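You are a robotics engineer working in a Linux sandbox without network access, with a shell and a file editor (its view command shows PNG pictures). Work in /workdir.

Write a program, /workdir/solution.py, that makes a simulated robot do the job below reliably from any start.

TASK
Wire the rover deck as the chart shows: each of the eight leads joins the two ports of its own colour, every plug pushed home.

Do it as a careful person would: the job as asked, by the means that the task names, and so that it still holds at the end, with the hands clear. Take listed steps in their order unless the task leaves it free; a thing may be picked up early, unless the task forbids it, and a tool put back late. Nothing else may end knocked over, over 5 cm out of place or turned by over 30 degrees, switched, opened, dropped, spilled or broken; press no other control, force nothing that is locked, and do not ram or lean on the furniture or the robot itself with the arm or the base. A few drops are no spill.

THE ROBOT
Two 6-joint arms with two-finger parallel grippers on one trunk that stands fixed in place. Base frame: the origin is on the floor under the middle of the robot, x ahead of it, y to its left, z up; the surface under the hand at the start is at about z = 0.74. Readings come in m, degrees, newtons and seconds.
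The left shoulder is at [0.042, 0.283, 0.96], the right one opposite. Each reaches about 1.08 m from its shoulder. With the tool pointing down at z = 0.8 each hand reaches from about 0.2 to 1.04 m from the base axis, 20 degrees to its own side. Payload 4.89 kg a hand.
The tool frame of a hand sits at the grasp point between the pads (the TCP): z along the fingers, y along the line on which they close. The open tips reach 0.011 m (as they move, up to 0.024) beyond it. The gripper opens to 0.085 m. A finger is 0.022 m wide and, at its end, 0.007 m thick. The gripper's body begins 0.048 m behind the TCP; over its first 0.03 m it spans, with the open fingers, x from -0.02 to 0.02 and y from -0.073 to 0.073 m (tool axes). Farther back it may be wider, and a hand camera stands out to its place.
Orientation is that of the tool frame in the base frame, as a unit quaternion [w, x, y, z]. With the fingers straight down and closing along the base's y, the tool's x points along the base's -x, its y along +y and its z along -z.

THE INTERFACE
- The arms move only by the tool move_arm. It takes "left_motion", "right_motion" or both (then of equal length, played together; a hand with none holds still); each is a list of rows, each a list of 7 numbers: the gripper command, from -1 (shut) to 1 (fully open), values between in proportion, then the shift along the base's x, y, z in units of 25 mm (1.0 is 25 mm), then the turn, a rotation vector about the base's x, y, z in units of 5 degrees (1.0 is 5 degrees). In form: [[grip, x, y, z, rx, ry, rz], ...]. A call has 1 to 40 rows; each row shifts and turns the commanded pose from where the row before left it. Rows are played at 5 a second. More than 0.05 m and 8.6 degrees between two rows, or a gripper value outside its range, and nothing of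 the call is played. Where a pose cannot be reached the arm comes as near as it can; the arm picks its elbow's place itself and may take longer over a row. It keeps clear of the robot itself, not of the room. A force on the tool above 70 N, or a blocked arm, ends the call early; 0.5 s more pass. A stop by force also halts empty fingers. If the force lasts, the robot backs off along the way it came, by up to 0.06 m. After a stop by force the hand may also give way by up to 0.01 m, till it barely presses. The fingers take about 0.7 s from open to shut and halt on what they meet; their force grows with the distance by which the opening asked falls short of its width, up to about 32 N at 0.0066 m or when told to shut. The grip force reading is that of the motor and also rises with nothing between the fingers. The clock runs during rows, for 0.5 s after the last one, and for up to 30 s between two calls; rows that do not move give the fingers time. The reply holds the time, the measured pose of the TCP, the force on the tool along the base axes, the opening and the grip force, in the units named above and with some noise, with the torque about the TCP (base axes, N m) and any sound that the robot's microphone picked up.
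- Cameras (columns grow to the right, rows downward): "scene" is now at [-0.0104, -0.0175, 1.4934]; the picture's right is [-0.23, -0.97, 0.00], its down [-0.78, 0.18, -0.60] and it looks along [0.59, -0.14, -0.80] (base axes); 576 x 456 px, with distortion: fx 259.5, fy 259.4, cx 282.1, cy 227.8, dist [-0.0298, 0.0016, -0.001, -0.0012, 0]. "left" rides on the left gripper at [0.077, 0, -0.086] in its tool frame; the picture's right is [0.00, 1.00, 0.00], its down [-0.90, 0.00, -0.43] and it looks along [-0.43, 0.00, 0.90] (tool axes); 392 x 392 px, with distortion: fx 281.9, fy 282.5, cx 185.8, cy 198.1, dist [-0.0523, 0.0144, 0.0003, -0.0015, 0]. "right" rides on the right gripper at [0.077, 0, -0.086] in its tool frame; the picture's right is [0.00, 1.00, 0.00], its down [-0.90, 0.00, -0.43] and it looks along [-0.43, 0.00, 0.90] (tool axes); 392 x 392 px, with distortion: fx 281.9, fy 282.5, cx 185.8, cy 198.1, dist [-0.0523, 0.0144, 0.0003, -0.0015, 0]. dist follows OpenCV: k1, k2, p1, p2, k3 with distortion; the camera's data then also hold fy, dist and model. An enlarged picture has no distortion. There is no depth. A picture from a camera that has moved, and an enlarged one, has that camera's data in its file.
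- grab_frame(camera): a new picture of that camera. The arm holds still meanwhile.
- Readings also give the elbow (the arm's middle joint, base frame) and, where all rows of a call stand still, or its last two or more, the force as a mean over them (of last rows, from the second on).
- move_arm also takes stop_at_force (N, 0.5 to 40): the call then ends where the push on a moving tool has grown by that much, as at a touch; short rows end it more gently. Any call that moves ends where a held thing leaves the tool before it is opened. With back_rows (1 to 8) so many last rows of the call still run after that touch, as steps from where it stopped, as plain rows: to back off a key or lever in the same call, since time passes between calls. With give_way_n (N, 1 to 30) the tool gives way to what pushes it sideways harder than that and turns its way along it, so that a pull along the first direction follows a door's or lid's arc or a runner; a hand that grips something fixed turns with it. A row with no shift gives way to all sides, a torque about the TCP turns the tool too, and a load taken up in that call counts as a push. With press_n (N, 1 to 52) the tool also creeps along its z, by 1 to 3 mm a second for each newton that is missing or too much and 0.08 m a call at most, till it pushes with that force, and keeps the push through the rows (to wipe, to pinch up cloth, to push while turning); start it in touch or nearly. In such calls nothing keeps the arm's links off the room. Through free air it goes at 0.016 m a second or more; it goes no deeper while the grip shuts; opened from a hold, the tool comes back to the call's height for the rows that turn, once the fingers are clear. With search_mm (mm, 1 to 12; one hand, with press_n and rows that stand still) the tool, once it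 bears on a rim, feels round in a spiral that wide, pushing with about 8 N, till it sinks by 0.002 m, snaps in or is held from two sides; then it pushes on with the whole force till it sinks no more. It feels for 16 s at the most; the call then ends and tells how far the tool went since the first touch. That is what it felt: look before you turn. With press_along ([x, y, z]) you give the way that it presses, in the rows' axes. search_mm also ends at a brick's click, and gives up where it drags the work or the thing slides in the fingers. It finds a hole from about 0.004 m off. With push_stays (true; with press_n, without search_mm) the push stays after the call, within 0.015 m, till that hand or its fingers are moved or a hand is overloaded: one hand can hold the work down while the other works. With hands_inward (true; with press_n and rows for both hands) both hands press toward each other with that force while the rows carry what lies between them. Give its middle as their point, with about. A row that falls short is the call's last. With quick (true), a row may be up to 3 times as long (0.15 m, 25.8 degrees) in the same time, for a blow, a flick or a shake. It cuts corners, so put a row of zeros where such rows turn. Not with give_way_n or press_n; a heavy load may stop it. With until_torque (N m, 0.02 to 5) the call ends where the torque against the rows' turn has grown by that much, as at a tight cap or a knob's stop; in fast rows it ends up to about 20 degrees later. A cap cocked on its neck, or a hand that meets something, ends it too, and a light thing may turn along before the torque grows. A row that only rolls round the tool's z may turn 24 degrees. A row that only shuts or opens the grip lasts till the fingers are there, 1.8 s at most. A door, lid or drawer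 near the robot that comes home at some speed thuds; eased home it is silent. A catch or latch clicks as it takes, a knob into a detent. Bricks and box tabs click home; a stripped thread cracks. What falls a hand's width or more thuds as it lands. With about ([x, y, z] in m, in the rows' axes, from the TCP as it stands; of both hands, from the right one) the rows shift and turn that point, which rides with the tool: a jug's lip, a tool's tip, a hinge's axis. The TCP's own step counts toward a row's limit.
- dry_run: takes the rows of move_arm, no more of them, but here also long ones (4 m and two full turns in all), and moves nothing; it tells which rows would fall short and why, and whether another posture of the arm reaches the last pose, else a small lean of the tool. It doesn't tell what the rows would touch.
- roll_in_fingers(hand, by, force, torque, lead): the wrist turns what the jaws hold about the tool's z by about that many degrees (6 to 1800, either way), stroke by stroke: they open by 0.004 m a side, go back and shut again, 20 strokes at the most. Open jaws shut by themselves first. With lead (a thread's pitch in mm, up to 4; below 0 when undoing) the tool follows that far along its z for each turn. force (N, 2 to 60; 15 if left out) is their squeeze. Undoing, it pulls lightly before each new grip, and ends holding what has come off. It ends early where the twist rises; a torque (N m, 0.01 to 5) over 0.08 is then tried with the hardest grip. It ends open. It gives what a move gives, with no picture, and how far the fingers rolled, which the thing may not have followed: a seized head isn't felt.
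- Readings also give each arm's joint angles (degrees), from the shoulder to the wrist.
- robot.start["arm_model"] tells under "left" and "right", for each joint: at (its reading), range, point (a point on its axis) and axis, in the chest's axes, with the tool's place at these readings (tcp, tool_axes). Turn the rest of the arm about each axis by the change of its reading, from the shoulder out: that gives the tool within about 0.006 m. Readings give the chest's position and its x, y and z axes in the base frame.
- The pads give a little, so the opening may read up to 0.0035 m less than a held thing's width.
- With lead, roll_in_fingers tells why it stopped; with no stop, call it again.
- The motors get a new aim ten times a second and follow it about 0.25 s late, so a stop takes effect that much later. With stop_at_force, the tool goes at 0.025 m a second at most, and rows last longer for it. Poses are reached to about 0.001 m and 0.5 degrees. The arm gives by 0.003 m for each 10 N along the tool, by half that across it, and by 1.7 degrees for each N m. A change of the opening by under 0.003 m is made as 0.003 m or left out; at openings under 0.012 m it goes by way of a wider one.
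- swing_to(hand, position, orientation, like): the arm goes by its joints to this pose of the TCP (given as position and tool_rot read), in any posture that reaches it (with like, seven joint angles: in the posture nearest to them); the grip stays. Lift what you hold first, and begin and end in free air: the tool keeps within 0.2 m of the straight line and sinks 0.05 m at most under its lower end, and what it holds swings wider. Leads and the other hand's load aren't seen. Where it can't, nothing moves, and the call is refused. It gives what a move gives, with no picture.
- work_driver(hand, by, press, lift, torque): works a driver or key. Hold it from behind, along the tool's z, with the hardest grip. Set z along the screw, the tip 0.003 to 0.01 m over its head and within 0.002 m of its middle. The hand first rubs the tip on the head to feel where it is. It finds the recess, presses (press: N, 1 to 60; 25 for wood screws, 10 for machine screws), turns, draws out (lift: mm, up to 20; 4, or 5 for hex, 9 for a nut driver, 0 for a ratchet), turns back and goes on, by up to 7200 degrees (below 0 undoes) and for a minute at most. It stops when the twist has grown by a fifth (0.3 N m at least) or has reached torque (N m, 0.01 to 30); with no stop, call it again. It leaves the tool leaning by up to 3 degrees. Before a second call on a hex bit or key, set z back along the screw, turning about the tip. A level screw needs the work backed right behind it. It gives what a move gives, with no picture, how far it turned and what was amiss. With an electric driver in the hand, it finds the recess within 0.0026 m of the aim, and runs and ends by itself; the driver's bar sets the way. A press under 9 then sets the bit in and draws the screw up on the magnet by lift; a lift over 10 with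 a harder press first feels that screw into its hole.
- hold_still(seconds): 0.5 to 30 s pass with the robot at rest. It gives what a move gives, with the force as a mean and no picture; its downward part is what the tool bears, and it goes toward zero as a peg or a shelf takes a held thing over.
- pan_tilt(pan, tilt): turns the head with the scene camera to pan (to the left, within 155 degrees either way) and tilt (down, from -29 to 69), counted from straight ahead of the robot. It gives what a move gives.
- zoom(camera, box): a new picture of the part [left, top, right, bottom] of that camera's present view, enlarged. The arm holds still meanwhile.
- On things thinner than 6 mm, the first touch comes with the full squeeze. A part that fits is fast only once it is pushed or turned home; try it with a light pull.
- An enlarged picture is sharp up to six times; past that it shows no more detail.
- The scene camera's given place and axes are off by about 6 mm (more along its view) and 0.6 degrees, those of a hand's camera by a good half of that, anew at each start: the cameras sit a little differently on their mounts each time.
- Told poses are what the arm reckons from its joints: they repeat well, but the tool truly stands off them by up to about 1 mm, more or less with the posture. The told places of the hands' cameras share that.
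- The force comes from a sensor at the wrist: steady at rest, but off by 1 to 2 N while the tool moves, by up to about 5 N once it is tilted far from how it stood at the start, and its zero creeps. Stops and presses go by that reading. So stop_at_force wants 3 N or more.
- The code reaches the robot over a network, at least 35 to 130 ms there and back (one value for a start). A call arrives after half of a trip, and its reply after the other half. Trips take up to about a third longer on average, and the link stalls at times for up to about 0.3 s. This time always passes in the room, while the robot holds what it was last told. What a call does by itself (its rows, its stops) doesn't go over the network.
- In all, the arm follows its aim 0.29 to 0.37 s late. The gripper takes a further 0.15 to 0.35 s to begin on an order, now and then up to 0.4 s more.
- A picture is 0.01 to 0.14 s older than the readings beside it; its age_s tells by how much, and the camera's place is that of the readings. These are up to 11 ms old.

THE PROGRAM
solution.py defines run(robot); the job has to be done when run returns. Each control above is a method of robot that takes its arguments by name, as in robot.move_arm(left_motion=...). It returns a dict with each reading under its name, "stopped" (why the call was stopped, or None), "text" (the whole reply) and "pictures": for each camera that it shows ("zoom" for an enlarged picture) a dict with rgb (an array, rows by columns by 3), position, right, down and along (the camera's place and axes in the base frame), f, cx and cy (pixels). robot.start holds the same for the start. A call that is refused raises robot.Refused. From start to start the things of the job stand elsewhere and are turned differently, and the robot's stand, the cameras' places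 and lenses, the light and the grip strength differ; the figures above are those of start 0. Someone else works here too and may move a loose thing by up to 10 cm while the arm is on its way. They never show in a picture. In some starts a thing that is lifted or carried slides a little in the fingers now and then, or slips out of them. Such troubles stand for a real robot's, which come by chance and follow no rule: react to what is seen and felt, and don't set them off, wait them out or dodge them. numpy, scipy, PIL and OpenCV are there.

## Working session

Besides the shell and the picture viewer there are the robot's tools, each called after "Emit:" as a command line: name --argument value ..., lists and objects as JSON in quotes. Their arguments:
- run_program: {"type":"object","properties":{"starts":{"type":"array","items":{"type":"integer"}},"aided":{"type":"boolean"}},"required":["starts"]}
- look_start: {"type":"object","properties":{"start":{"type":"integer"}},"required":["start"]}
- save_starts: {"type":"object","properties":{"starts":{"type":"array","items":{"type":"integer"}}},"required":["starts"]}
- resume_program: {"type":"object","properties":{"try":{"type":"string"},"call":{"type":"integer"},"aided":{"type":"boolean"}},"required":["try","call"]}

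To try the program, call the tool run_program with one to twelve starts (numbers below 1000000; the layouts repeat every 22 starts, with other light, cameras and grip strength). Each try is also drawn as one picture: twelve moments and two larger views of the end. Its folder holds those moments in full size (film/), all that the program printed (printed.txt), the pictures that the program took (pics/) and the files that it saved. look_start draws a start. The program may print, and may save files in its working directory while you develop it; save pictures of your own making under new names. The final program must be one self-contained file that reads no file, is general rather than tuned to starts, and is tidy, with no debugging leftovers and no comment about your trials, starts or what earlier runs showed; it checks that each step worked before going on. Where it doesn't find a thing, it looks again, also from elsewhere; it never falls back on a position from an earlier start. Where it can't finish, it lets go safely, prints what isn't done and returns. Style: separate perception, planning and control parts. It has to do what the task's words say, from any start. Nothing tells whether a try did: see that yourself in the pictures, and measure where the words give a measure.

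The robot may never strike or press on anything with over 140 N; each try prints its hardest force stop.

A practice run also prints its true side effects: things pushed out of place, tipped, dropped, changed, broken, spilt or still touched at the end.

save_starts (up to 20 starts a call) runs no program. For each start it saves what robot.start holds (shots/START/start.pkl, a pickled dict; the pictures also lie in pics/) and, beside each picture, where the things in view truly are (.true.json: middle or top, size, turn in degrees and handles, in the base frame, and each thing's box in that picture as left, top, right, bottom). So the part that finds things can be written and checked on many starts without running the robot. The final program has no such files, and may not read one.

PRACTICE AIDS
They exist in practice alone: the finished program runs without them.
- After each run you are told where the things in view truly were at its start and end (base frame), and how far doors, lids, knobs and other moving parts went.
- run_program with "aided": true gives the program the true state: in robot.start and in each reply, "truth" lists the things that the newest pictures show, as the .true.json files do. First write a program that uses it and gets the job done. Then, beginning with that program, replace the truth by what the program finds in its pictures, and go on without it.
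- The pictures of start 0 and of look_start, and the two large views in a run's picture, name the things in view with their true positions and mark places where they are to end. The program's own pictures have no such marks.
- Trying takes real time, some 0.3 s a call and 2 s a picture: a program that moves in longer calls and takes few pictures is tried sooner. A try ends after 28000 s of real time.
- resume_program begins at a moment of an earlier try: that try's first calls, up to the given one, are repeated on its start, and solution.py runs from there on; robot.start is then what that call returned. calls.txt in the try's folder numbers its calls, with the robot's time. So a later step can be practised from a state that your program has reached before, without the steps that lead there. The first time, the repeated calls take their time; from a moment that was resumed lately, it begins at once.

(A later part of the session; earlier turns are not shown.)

View /workdir/tmp/m.png

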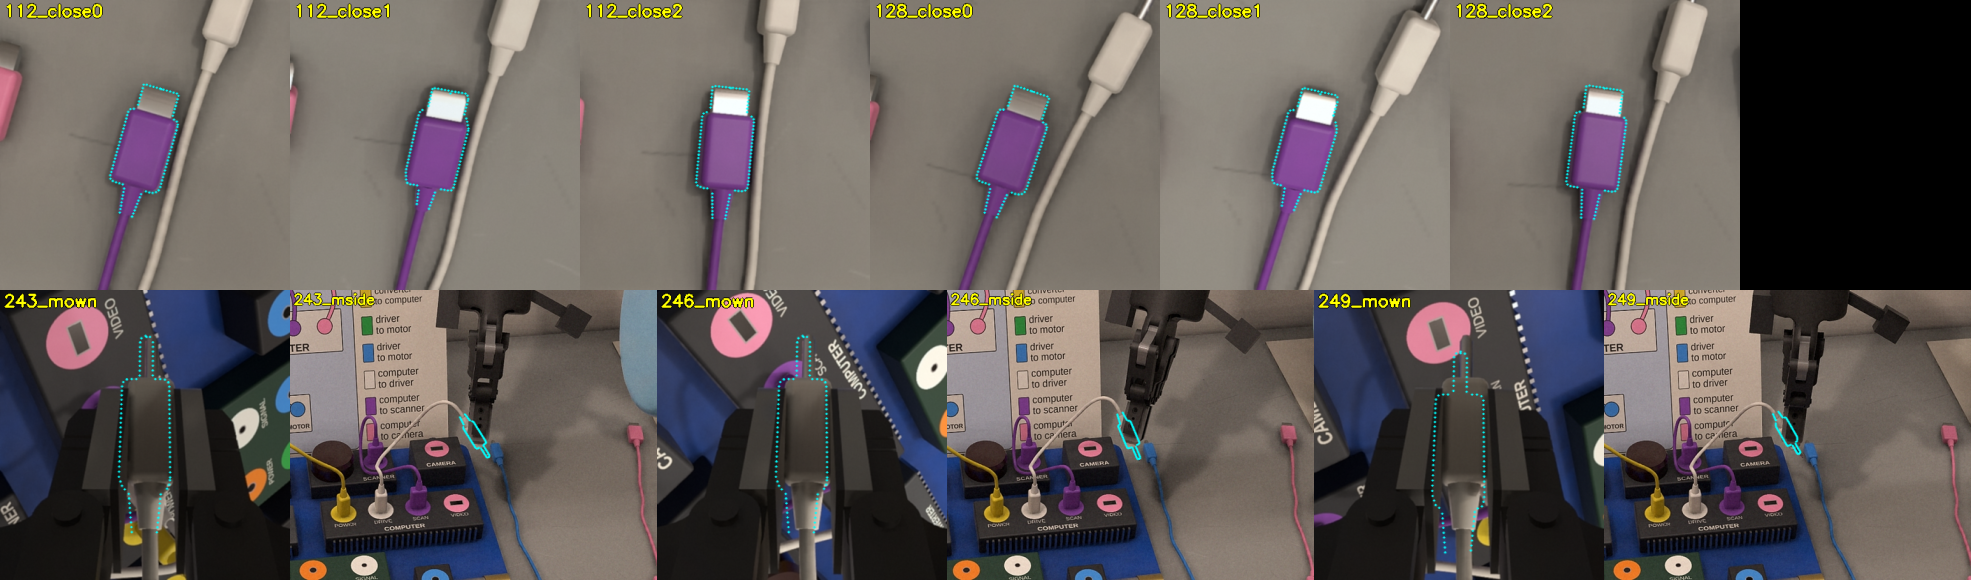

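```bash
cd /workdir && wc -l src/*.py && cat src/p1_model.py src/p2_perception.py
```

```text
    47 src/dev.py
    96 src/e1.py
    82 src/e2.py
    13 src/e3.py
    16 src/e4.py
    21 src/e5.py
    20 src/e6.py
   166 src/p1_model.py
   462 src/p2_perception.py
   499 src/p3_planning.py
   138 src/p4_control.py
   492 src/p5_job.py
  2052 total
"""Wires the rover deck: each of the eight leads joins the two ports of its own colour.

The leads lie flat and the ports face up, so a plug is taken with the hand leaning over its
cable and is then stood on end. A plug that leaves no room for that is first pinched from above
and moved to a freer place.

Parts: model (what the things are like), perception, planning, control, and the job itself.
Lengths are in metres and angles in degrees.
"""
from contextlib import suppress
from dataclasses import dataclass
from functools import lru_cache
from itertools import product

import cv2
import numpy as np
from scipy import ndimage
from scipy.optimize import least_squares
from scipy.spatial.transform import Rotation

# ======================================================================================
# Model
# ======================================================================================

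MM = 0.001
X, Y, Z = np.eye(3)
TABLE_Z = 0.74
DOWN = np.diag([-1.0, 1.0, -1.0])   # fingers straight down, camera toward the robot


def turn(axis, degrees):
    return Rotation.from_rotvec(np.radians(degrees) * np.asarray(axis, float)).as_matrix()


def unit(vector):
    return vector / np.maximum(np.linalg.norm(vector, axis=-1, keepdims=True), 1e-12)


def wrap(degrees):
    return (degrees + 180.0) % 360.0 - 180.0


def heading(vector):
    return np.degrees(np.arctan2(vector[1], vector[0]))


def toward(degrees):
    """The level direction with that heading."""
    return turn(Z, degrees) @ X


def angle_between(a, b):
    return np.degrees(np.arccos(np.clip(unit(a) @ unit(b), -1.0, 1.0)))


def ramp(value, low, high):
    return np.clip((value - low) / (high - low), 0.0, 1.0)


def grid(*axes):
    """All combinations of the given coordinates, one to a row."""
    return np.stack(np.meshgrid(*axes, indexing="ij"), -1).reshape(-1, len(axes))


def ring(radius, count, z=0.0):
    angles = np.linspace(0, 2 * np.pi, count, endpoint=False)
    return np.c_[radius * np.cos(angles), radius * np.sin(angles), np.full(count, z)]


@dataclass(frozen=True, eq=False)
class Pose:
    """A frame: its origin p and its axes, the columns of R."""
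    p: np.ndarray
    R: np.ndarray

    def __call__(self, points):
        return np.asarray(points) @ self.R.T + self.p

    def __matmul__(self, other):
        return Pose(self(other.p), self.R @ other.R)

    @property
    def inv(self):
        return Pose(-self.R.T @ self.p, self.R.T)

    @property
    def axis(self):
        return self.R[:, 2]

    def shifted(self, shift):
        return Pose(self.p + shift, self.R)

    def turned(self, rotation, about):
        return Pose(about + rotation @ (self.p - about), rotation @ self.R)

    def nudged(self, step):
        """Moved by a shift and a rotation vector (radians), both in its own axes."""
        return self @ Pose(np.asarray(step[:3]), Rotation.from_rotvec(step[3:6]).as_matrix())


@dataclass(frozen=True)
class PlugKind:
    """A plug's frame sits in the middle of its body: z toward the pin, y across its width."""
    width: float
    thickness: float
    pin_length: float
    pin_width: float
    sleeve_radii: tuple

    @property
    def flat(self):
        return self.width > self.thickness

    @property
    def tip(self):
        return (BODY_HALF + self.pin_length) * Z

    def span(self, way):
        """The body's extent along a direction across it, given in the plug's frame."""
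        across = np.array([self.thickness, self.width]) - 2 * ROUNDING
        return float(np.abs(way[:2]) @ across) + 2 * ROUNDING


BODY_HALF = 13 * MM
ROUNDING = 1.5 * MM                 # of the body's edges
SLEEVE_END = -24 * MM               # where the cable leaves the plug
CABLE_LENGTH = 0.205
CABLE_RADIUS = 2 * MM
BARREL = PlugKind(12 * MM, 12 * MM, 9 * MM, 5.5 * MM, (4.0 * MM, 2.6 * MM))
JACK = PlugKind(12 * MM, 12 * MM, 14 * MM, 3.5 * MM, (4.0 * MM, 2.8 * MM))
FLAT = PlugKind(17 * MM, 9 * MM, 9 * MM, 12 * MM, (3.3 * MM, 2.2 * MM))
KINDS = {"red": BARREL, "orange": BARREL, "yellow": BARREL, "green": BARREL, "blue": BARREL,
         "white": JACK, "purple": FLAT, "pink": FLAT}

# The deck's frame lies on the table midway between the motors' ports, x toward the battery;
# its figures are in millimetres. Leads and ports are listed in the order of work, which leaves
# room for the leaning hand and keeps the loose ends away from the chart.
PORTS = {"yellow": ((108, 60, 54), (108, -14, 56)),
         "purple": ((108, -94, 56), (188, -60, 52)),
         "white": ((108, -54, 56), (34, -26, 54)),
         "pink": ((108, -136, 56), (190, -130, 62)),
         "blue": ((0, -92, 62), (-7, -26, 54)),
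         "orange": ((108, 100, 54), (34, 26, 54)),
         "red": ((108, 140, 54), (188, 135, 60)),
         "green": ((0, 92, 62), (-7, 26, 54))}
ALL_PORTS = [(colour, index) for colour in PORTS for index in (0, 1)]
PORT_RADIUS = 13.5 * MM             # of the coloured disc around the socket
DECK_MIDDLE = np.array([84, 0, 54]) * MM
PLATE = (-61, 229, -175, 175, 32)   # least and greatest x, least and greatest y, top
MODULES = ((71, 130, 38, 160, 54), (71, 130, -159, 8, 56), (-40, 51, -49, 49, 54),
           (-32, 19, 72, 112, 62), (-19, 7, 112, 170, 61), (-9, -3, 170, 184, 51),
           (-32, 19, -112, -72, 62), (-19, 7, -170, -112, 61), (-9, -3, -184, -170, 51),
           (160, 206, 40, 160, 60), (159, 209, -78, 14, 52), (162, 208, -33, 13, 72),
           (160, 208, -155, -105, 62))
CLUTTER = ((-45, 140, -700, -402, 75), (-80, 250, 435, 700, 40))
CHART_FOOT = 258
CHARTS = ((CHART_FOOT, 460, -290, 345, 290), (245, 460, -700, -420, 290), (258, 460, 500, 700, 290))
CHART_SLOPE = 2.75
WALL = (455, 549, -700, 700, 2000)
FREE_TABLE = (-110, 360, -400, 400)


def port_place(colour, index):
    return np.array(PORTS[colour][index]) * MM


# ======================================================================================
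# Perception
# ======================================================================================

# hue, its tolerance below and above, least saturation
HUES = {"red": (2, 11, 11, 0.45), "orange": (25, 12, 14, 0.45), "yellow": (52, 12, 16, 0.38),
        "green": (133, 28, 22, 0.34), "blue": (211, 22, 11, 0.36),
        "purple": (283, 22, 24, 0.30), "pink": (338, 28, 13, 0.17)}


class View:
    """A picture with its camera: the pose's axes are the picture's right, down and along.

    In a very bright picture, a channel at its limit is taken to be brighter than it reads.
    """

    def __init__(self, picture, mount_error=np.zeros(6), gains=np.ones(3)):
        self.picture = picture
        self.told = Pose(np.array(picture["position"], float), Rotation.from_matrix(
            np.c_[picture["right"], picture["down"], picture["along"]]).as_matrix())
        self.pose = self.told.nudged(mount_error)
        self.f = picture["f"]
        self.centre = np.array([picture["cx"], picture["cy"]])
        self.raw = np.asarray(picture["rgb"], np.float32) / 255
        glare = 2 * max(float(np.percentile(self.raw[::8, ::8].mean(2), 70)) - 0.75, 0)
        self.rgb = self.raw * np.float32(gains) * (1 + glare * ramp(self.raw, 0.95, 1))

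    def project(self, points):
        local = self.pose.inv(points)
        return self.centre + self.f * local[..., :2] / np.maximum(local[..., 2:], 1e-3)

    def rays(self, pixels):
        flat = (np.asarray(pixels, float) - self.centre) / self.f
        return np.concatenate([flat, np.ones_like(flat[..., :1])], -1) @ self.pose.R.T

    def on_level(self, pixels, z):
        rays = self.rays(pixels)
        return self.pose.p + rays * ((z - self.pose.p[2]) / rays[..., 2])[..., None]

    def scale(self, point):
        """Pixels for each metre at that point."""
        return self.f / max(self.pose.inv(point)[2], 0.03)

    def shows(self, points):
        pixels = self.project(points)
        return np.all((pixels >= 0) & (pixels <= np.array(self.raw.shape[1::-1]) - 1), -1)


def sample(image, pixels, outside=0.0):
    """The image's values at those (column, row) places."""
    if image.ndim == 3:
        return np.stack([sample(image[..., i], pixels, outside) for i in range(3)], -1)
    return ndimage.map_coordinates(image, [pixels[..., 1], pixels[..., 0]], order=1, cval=outside)


def grey_gains(view, table_points):
    """The channel gains that make the table grey."""
    points = table_points[view.shows(table_points)]
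    if len(points) < 10:
        return np.ones(3)
    colours = sample(view.raw, view.project(points)) + 1e-3
    level = colours.mean(1)
    usable = (level >= np.percentile(level, 30)) & (colours.max(1) < 0.98)
    colours = colours[usable] if usable.sum() >= 10 else colours
    return 1 / np.median(colours / colours.mean(1, keepdims=True), 0)


def table_around(deck):
    beside = np.r_[-320:-190:15, 200:330:15]
    return deck(grid(np.arange(-70, 230, 15), beside, [0]) * MM)


def colour_score(view, colour, near):
    """How well each pixel fits a lead's colour, from 0 to 1, for things about as far as near."""
    scale = view.scale(near)
    smooth = cv2.GaussianBlur(view.rgb, (0, 0), float(np.clip(0.25 * MM * scale, 0.5, 1.5)))
    hue, saturation, value = cv2.split(cv2.cvtColor(smooth, cv2.COLOR_RGB2HSV))
    if colour == "white":
        light = smooth.min(2)
        size = int(np.clip(45 * MM * scale, 9, 251)) | 1
        around = cv2.medianBlur(np.uint8(np.clip(light * 200, 0, 255)), size) / np.float32(200)
        return (ramp(light / (around + 0.02), 1.08, 1.28) * ramp(saturation, 0.30, 0.18)
                * ramp(light, 0.25, 0.40))
    middle, below, above, least = HUES[colour]
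    off = wrap(hue - middle)
    return (ramp(off, -below - 3, -below + 3) * ramp(off, above + 3, above - 3)
            * ramp(saturation, least - 0.08, least + 0.08) * ramp(value, 0.06, 0.14))


def search_deck(view):
    """The deck's rough pose in an overview, and the share of its ports that show there."""
    middle = np.array([0.55, 0.0, TABLE_Z])
    step = 4 * MM
    xs, ys = np.arange(0.05, 1.1, step), np.arange(-0.7, 0.7, step)
    pixels = view.project(grid(xs, ys, [TABLE_Z + DECK_MIDDLE[2]]))
    maps = {}
    for colour in PORTS:
        seen = sample(colour_score(view, colour, middle), pixels).reshape(len(xs), len(ys))
        maps[colour] = np.maximum(ndimage.uniform_filter(seen, 5)
                                  - ndimage.uniform_filter(seen, 13), 0)
    best = (-1.0, None)
    for yaw in np.arange(-45, 46, 1.5):
        total = 0
        for colour, index in ALL_PORTS:
            cells = np.round(turn(Z, yaw) @ port_place(colour, index) / step).astype(int)
            total = total + np.roll(maps[colour], -cells[:2], (0, 1))
        i, j = np.unravel_index(np.argmax(total), total.shape)
        if total[i, j] > best[0]:
            best = (total[i, j], Pose(np.array([xs[i], ys[j], TABLE_Z]), turn(Z, yaw)))
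    return best[1], best[0] / len(ALL_PORTS)


def find_disc(view, colour, expected, reach):
    """The middle of a port's coloured disc within reach of where it is expected, or None."""
    if not view.shows(expected):
        return None
    score = colour_score(view, colour, expected) * view.rgb.max(2)
    shifts = np.arange(-reach, reach + 1e-9, 1.5 * MM)
    centres = expected + grid(shifts, shifts, [0])
    rim = ring(1.0, 48)
    inside, outside = (sample(score, view.project(centres[:, None] + rim * (PORT_RADIUS + d)))
                       for d in (-1.5 * MM, 2 * MM))
    centre = centres[np.argmax((inside - outside).mean(1))]
    radii = PORT_RADIUS + np.linspace(-4, 4, 65) * MM
    pixels = view.project(centre + rim[:, None] * radii[:, None])
    profile = sample(view.rgb, pixels)
    change = np.linalg.norm(ndimage.gaussian_filter1d(profile, 4, axis=1, order=1), axis=-1)
    coloured = sample(score, pixels[:, 8]) > 0.08
    edge = (centre + rim * radii[change.argmax(1), None])[coloured, :2]
    if len(edge) < 24:
        return None
    fit = least_squares(lambda c: np.r_[np.linalg.norm(edge - c[:2], axis=1) - c[2],
                                        c[2] - PORT_RADIUS] / MM,
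                        np.r_[centre[:2], PORT_RADIUS], loss="cauchy", f_scale=0.3, x_scale=MM)
    if np.sum(np.abs(fit.fun) < 0.6) < 26 or abs(fit.x[2] - PORT_RADIUS) > 1.2 * MM:
        return None
    return np.r_[fit.x[:2], expected[2]]


def sight_ports(view, deck, reach=36 * MM):
    """The ports that show in a view, as pairs of their place on the deck and their pixel."""
    places = [(colour, port_place(colour, index)) for colour, index in ALL_PORTS]
    found = [(place, find_disc(view, colour, deck(place), reach)) for colour, place in places]
    return [(place, view.project(disc)) for place, disc in found if disc is not None]


def fit_deck(views, deck, mount_spread, deck_spread):
    """Fits the deck's pose and the camera's place on its mount to the ports in some views.

    The spreads tell how far each may be off. Returns both, or None if too few ports fit.
    """
    sightings = [(view, np.array([place for place, _ in ports]), np.array([px for _, px in ports]))
                 for view in views for ports in [sight_ports(view, deck)] if len(ports) >= 5]
    if len(sightings) < max(1, len(views) - 1):
        return None
    spread = np.r_[np.full(3, mount_spread), np.full(3, 2 * mount_spread),
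                   deck_spread * np.array([1, 1, 0.01, 5])]

    def deck_at(x):
        return deck.nudged(np.r_[x[6:9], 0, 0, x[9]])

    def misses(x):
        out = []
        for view, places, pixels in sightings:
            local = view.told.nudged(x[:6]).inv(deck_at(x)(places))
            out.append((view.centre + view.f * local[:, :2] / local[:, 2:] - pixels).ravel())
        return np.concatenate(out)

    def residuals(x):
        miss = misses(x) / 0.4
        return np.r_[miss / (1 + (miss / 3) ** 2) ** 0.25, x / spread]

    x = least_squares(residuals, np.zeros(10), x_scale=MM).x
    trace("fit_deck", [len(s[1]) for s in sightings], np.median(np.abs(misses(x))), x[:3] / MM, np.degrees(x[3:6]), deck_at(x).p / MM, heading(deck_at(x).R[:, 0]))
    return (deck_at(x), x[:6]) if np.median(np.abs(misses(x))) < 1.2 else None


def plug_presence(view, colour, port):
    """How surely a plug stands in a port, from 0 to 1: its colour over the disc and the socket."""
    score = colour_score(view, colour, port)
    columns = port + ring(1.5 * MM, 6)[:, None] + np.outer(np.arange(25, 35) * MM, Z)
    socket = port + grid(np.arange(-3, 7, 0.5), [0], [0]) * MM
    return float(0.7 * sample(score, view.project(columns)).mean(1).max()
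                 + 0.3 * sample(score, view.project(socket)).min())


def socket_shows(view, port):
    """Whether a port's dark socket is to be seen, with no plug or cable in front of it."""
    socket, disc = (sample(view.rgb, view.project(port + points * MM)).max(1)
                    for points in (grid(np.arange(-3, 4.1, 0.5), [-1, 0, 1], [0]), ring(11, 24)))
    return socket.min() < 0.33 * np.median(disc)


def edge_field(view, near):
    """The view's edges as complex numbers: strength up to 1, at twice their normals' angle."""
    scale = view.scale(near)
    smooth = cv2.GaussianBlur(np.sqrt(view.rgb + 0.02), (0, 0), max(0.3 * MM * scale, 0.9))
    across, down = (cv2.Sobel(smooth, -1, *order) * (MM * scale / 8) for order in ((1, 0), (0, 1)))
    field = np.sum((across + 1j * down) ** 2, -1)
    strength = np.abs(field)
    nearby = ndimage.maximum_filter(strength, int(2 * MM * scale) | 1)
    return field / np.sqrt((strength + 1e-9) * (nearby + 0.06 ** 2))


class PlugEvidence:
    """What a view shows of one colour; known things of that colour are left out of account."""

    def __init__(self, view, colour, near, known=()):
        self.view = view
        self.score = np.float32(colour_score(view, colour, near))
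        self.heeded = np.ones_like(self.score)
        for points in known:
            outline = cv2.convexHull(np.int32(np.clip(view.project(points), -5000, 5000).round()))
            cv2.fillConvexPoly(self.heeded, outline, 0.0)
        self.signed = (2 * self.score - 1) * self.heeded
        self.edges = edge_field(view, near)

    def blobs(self, near):
        """Pixels where the colour lies as thick as on a plug's body, the thickest first."""
        scale = self.view.scale(near)
        own = self.score * self.heeded
        thick = cv2.GaussianBlur(own, (0, 0), 4 * MM * scale)
        thick -= 0.7 * cv2.blur(own, (int(45 * MM * scale),) * 2)
        peaks = (thick == ndimage.maximum_filter(thick, int(20 * MM * scale))) & (thick > 0.33)
        rows, columns = np.nonzero(peaks)
        return np.c_[columns, rows][np.argsort(-thick[rows, columns])]


def lying(yaw, pitch=0.0):
    """The axes of a plug that points along that heading, pitch below the level."""
    return turn(Z, yaw) @ turn(Y, 90 + pitch) @ turn(Z, 180)


def lies_flat(kind, plug):
    """Whether a plug lies on the table with a broad face down."""
    return (abs(plug.axis[2]) < 0.12 and np.abs(plug.R[2, :2 - kind.flat]).max() > 0.85
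            and plug.p[2] < TABLE_Z + kind.thickness / 2 + 2 * MM)


def plug_parts(kind):
    """Points whose hulls are the plug's body, its cable sleeve and its pin."""
    corners = grid([-1, 1], [-1, 1], [-1, 1]) * (
        np.array([kind.thickness / 2, kind.width / 2, BODY_HALF]) - ROUNDING)
    bulges = unit(grid([0, 1], [0, 1], [0, 1])[1:].astype(float)) * ROUNDING
    body = (corners[:, None] + np.sign(corners)[:, None] * bulges).reshape(-1, 3)
    sleeve = np.r_[ring(kind.sleeve_radii[0], 12, -BODY_HALF),
                   ring(kind.sleeve_radii[1], 12, SLEEVE_END)]
    half, tip = kind.pin_width / 2, kind.tip[2]
    if kind.flat:
        pin = grid([-2.25 * MM, 2.25 * MM], [-half, half], [BODY_HALF, tip])
    else:
        pin = np.r_[ring(half, 12, BODY_HALF), ring(half, 12, tip - half / 2),
                    ring(half / 2, 12, tip)]
    return body, sleeve, pin


def outline(parts, pose, view):
    """Points (in their own frame) on the outline of convex parts in a view, and its normals."""
    flats = [np.float32(view.project(pose(part))) for part in parts]
    hulls = [cv2.convexHull(flat, returnPoints=False).ravel() for flat in flats]
    spacing = 1.2 * MM * view.scale(pose.p)
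    points, normals = [], []
    for own, part in enumerate(parts):
        loop = np.r_[hulls[own], hulls[own][0]]
        corners, sides = part[loop], np.diff(flats[own][loop], axis=0)
        way = np.r_[0, np.cumsum(np.linalg.norm(sides, axis=1))]
        steps = np.arange(spacing / 2, way[-1], spacing)
        spots = np.stack([np.interp(steps, way, corners[:, i]) for i in range(3)], -1)
        along = unit(sides[np.searchsorted(way, steps) - 1])
        covers = [flats[other][hulls[other]] for other in range(len(parts)) if other != own]
        free = np.array([all(cv2.pointPolygonTest(cover, (float(u), float(v)), True) < -spacing / 2
                             for cover in covers) for u, v in view.project(pose(spots))], bool)
        free &= spots[:, 2] > SLEEVE_END + 0.5 * MM
        points.append(spots[free])
        normals.append(np.c_[along[:, 1], -along[:, 0]][free])
    return np.concatenate(points), np.concatenate(normals)


def match_outline(kind, pose, evidence, reach):
    """Seeks the colour's edge across the outline: points, normals, edge pixels and weights."""
    view = evidence.view
    points, normals = outline(plug_parts(kind)[:2], pose, view)
    scale = view.scale(pose.p)
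    step, gap = 0.15 * MM, 9
    offsets = np.arange(-int(reach / step) - gap, int(reach / step) + gap + 1) * step
    lines = view.project(pose(points))[:, None] + normals[:, None] * (offsets * scale)[:, None]
    score = ndimage.uniform_filter1d(sample(evidence.score, lines), 7, axis=1)
    heeded = sample(evidence.heeded, lines)
    drop = np.maximum(score[:, :-2 * gap] - score[:, 2 * gap:], 0) * heeded[:, :-2 * gap]
    change = np.linalg.norm(ndimage.gaussian_filter1d(
        sample(view.rgb, lines), 2, axis=1, order=1), axis=-1)[:, gap:-gap]
    nearness = np.exp(-0.5 * (offsets[gap:-gap] / reach) ** 2)
    best = np.argmax(drop * np.sqrt(change) * nearness, axis=1)
    each = np.arange(len(points))
    return points, normals, lines[each, best + gap], drop[each, best]


def fit_plug(kind, start, evidences, spread, reaches=(4, 3, 2, 1.5, 1)):
    """Fits a plug's pose to its outlines. Spread (m, degrees) tells how far start is trusted.

    Returns the pose and the share of the outline that lies on the colour's edge.
    """
    spread = np.r_[spread[:3], np.radians(spread[3:])]
    step = np.zeros(6)
    for reach in reaches:
        pose = start.nudged(step)
        matches = [(e.view, e.view.scale(pose.p), *match_outline(kind, pose, e, reach * MM))
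                   for e in evidences]
        strength = np.concatenate([match[-1] for match in matches])

        def misses(trial):
            moved = start.nudged(trial)
            return np.concatenate([np.sum((view.project(moved(points)) - edge) * normals, 1) / scale
                                   for view, scale, points, normals, edge, _ in matches])

        for _ in range(3):
            miss = misses(step)
            slopes = np.stack([(misses(step + 1e-5 * d) - miss) / 1e-5 for d in np.eye(6)], 1)
            weight = strength / (1 + (miss / (0.3 * reach * MM)) ** 2) / (0.5 * MM) ** 2
            step = step - np.linalg.solve(slopes.T * weight @ slopes + np.diag(spread ** -2.0),
                                          slopes.T * weight @ miss + step / spread ** 2)
    on_edge = (np.abs(misses(step)) < 0.8 * MM) & (strength > 0.3)
    return start.nudged(step), float(np.mean(on_edge)) if len(on_edge) else 0.0


def guess_plug(kind, centres, evidences, pitches=(0, 25, 50, -25)):
    """The pose, about one of the given middles, that best covers the colour in all the views."""
    body = grid([0], np.array([-1, 0, 1]) * (kind.width / 2 - 2.5 * MM), np.arange(-10, 11, 5) * MM)
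    sleeve = grid([0], [-1.5 * MM, 0, 1.5 * MM], np.arange(-26, -14, 3) * MM)
    beside = grid([0], np.array([-1, 1]) * (kind.width / 2 + 4 * MM), np.arange(-22, 15, 6) * MM)
    ahead = grid([0], [-3 * MM, 0, 3 * MM], np.array([18, 22, 26]) * MM)
    points = np.r_[body, sleeve, beside, ahead]
    signs = np.r_[np.ones(len(body) + len(sleeve)), -np.ones(len(beside) + len(ahead))]
    turns = np.array([lying(yaw, pitch) for pitch in pitches for yaw in range(0, 360, 10)])
    spots = centres[:, None, None] + points @ turns.transpose(0, 2, 1)
    total = sum(sample(e.signed, e.view.project(spots)) @ signs for e in evidences)
    i, j = np.unravel_index(np.argmax(total), total.shape)
    return Pose(centres[i], turns[j]), total[i, j] / (len(signs) * len(evidences))


def spot_plugs(kind, near, evidences, most):
    """Rough poses of what may be plugs, seen from several places: the likeliest first."""
    levels = TABLE_Z + np.arange(4, 110, 3) * MM
    guesses = [guess_plug(kind, evidence.view.on_level(pixel, levels), evidences)
               for evidence in evidences for pixel in evidence.blobs(near)[:most]]
    poses = []
    for pose, cover in sorted(guesses, key=lambda guess: -guess[1]):
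        if cover > 0.3 and all(np.linalg.norm(pose.p - other.p) > 15 * MM for other in poses):
            trace("   spot", pose.p / MM, round(heading(pose.axis)), cover)
            poses.append(pose)
    return poses


def locate_plug(kind, near, evidences):
    """The pose of a loose plug in some close views, and how well it fits."""
    starts = []
    for guess in spot_plugs(kind, near, evidences, 2)[:2]:
        starts += [(Pose(guess.p, guess.R @ turn(Z, roll)), -0.03 * (roll != 0))
                   for roll in ((0, 45, -45, 90) if kind.flat else (0, 30, -30))]
        steps = np.arange(-9, 10, 3) * MM
        below = grid(guess.p[0] + steps, guess.p[1] + steps, [TABLE_Z + kind.thickness / 2])
        starts.append((guess_plug(kind, below, evidences, [0])[0], 0.0))
    found = []
    for start, handicap in starts:
        pose, share = fit_plug(kind, start, evidences, (8 * MM, 8 * MM, 8 * MM, 20, 20, 10))
        support = np.hstack([outline_support(kind, pose, np.zeros((1, 3)), e) for e in evidences])
        quality = (share + support.mean()) / 2
        found.append(((quality + handicap - 0.3) * support.size, pose, quality))
    return max(found, key=lambda entry: entry[0], default=(0.0, None, 0.0))[1:]


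def follow_cable(plug, evidences):
    """Poses along a plug's cable, each pointing its way, as far as it shows on the table."""
    place = np.r_[plug(SLEEVE_END * Z)[:2], TABLE_Z + 3 * MM]
    direction, poses = heading(-plug.axis), []
    while len(poses) < 9:
        directions = direction + np.arange(-40, 41, 4)
        ways = np.array([toward(each) for each in directions])
        lines = place + np.linspace(2, 12, 6)[:, None, None] * MM * ways
        cover = np.mean([sample(e.score, e.view.project(lines)) for e in evidences], (0, 1))
        best = np.argmax(ndimage.uniform_filter1d(cover, 5))
        if cover[best] < 0.5:
            break
        place, direction = lines[-1, best], directions[best]
        poses.append(Pose(place, lying(direction + 180)))
    return poses


def lookalikes(deck, colour, seated):
    """The hulls of the fixed things that have a lead's colour."""
    hulls = [port_place(colour, index) + ring(PORT_RADIUS + 1.5 * MM, 16) for index in (0, 1)]
    hulls += [port_place(colour, index) + np.r_[ring(11 * MM, 8), ring(11 * MM, 8, 28 * MM),
                                                ring(6 * MM, 8, 45 * MM)]
              for index in (0, 1) if (colour, index) in seated]
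    return [deck(hull) for hull in hulls]


def find_litter(views, deck, colours, centre, radius):
    """The tops (deck's frame) of the leads of those colours on the table around a place."""
    steps = np.arange(-round(radius / MM), round(radius / MM) + 1)
    cells = (grid(steps, steps, [3]) + np.r_[np.round(deck.inv(centre)[:2] / MM), 0]) * MM
    pixels = [view.project(deck(cells)).reshape(len(steps), len(steps), 2) for view in views]
    heights = np.zeros((len(steps), len(steps)))
    for colour in colours:
        seen = np.uint8(np.min([sample(colour_score(view, colour, centre), places)
                                for view, places in zip(views, pixels)], 0) > 0.5)
        for size, height in ((2, 4 * MM), (8, 12 * MM)):
            thick = cv2.morphologyEx(seen, cv2.MORPH_OPEN, np.ones((size, size), np.uint8))
            heights = np.maximum(heights, height * thick)
    cells[:, 2] = heights.ravel()
    return cells[cells[:, 2] > 0]


def outline_support(kind, pose, shifts, evidence):
    """How well a view bears out each point of a plug's outline, at each shift of a pose."""
    view, edges = evidence.view, evidence.edges
    points, normals = outline(plug_parts(kind), pose, view)
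    pixels = view.project(pose(points) + shifts[:, None])
    limit = np.array(edges.shape[::-1]) - 1

    def at(image, out):
        places = pixels + normals * (out * view.scale(pose.p))
        places = np.clip(places + 0.5, 0, limit).astype(np.int32)
        return image[places[..., 1], places[..., 0]]

    along = np.real(at(edges, 0) * (normals[:, 0] - 1j * normals[:, 1]) ** 2)
    coloured = points[:, 2] < BODY_HALF + 0.1 * MM
    contrast = coloured * (at(evidence.score, -1.2 * MM) - at(evidence.score, 1.2 * MM))
    return (along - 0.25 + 0.5 * contrast) * at(evidence.heeded, 0)


def colour_of(plug, view):
    """The colour of a plug that fills a good part of a view; white shows as none at all."""
    pixels = view.project(plug(grid([-2, 2], [-2, 2], np.arange(-10, 11, 2)) * MM))
    return max(PORTS, key=lambda colour: 0.3 if colour == "white" else sample(
        colour_score(view, colour, plug.p), pixels).mean())


def fit_held(kind, held, tool, own, side):
    """Seeks a plug's pose between the pads, near where it is held to be.

    The hand's own view tells little along its line of sight; the view from the side is trusted
    less across that line. Returns the pose and how well the views bear it out.
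    """
    sight = unit((held.p - tool.inv(own.view.pose.p)) * (X + Z))
    steps = np.arange(-12, 22.1, 0.5) * MM
    shifts = grid(steps, np.arange(-12, 7) * MM) @ np.array([np.cross(Y, sight), sight])
    angles = np.arange(-24, 37, 3)
    turned = [held.turned(turn(Y, angle), held.p) for angle in angles]
    supports = []
    for evidence in (own, side):
        support = np.array([outline_support(kind, tool @ pose, shifts @ tool.R.T, evidence).sum(1)
                            for pose in turned])
        if evidence is side:
            support = ndimage.maximum_filter1d(support.reshape(len(turned), len(steps), -1), 9, 1)
        supports.append(support.reshape(len(turned), -1))
    surprise = np.abs(angles)[:, None] / 5 + np.linalg.norm(shifts, axis=1) / (2 * MM)
    i, j = np.unravel_index(np.argmax(sum(supports) - surprise), surprise.shape)
    trace("   support", [round(float(support[i, j])) for support in supports])
    return turned[i].shifted(shifts[j]), float(0.1 * supports[0][i, j] + supports[1][i, j])
```

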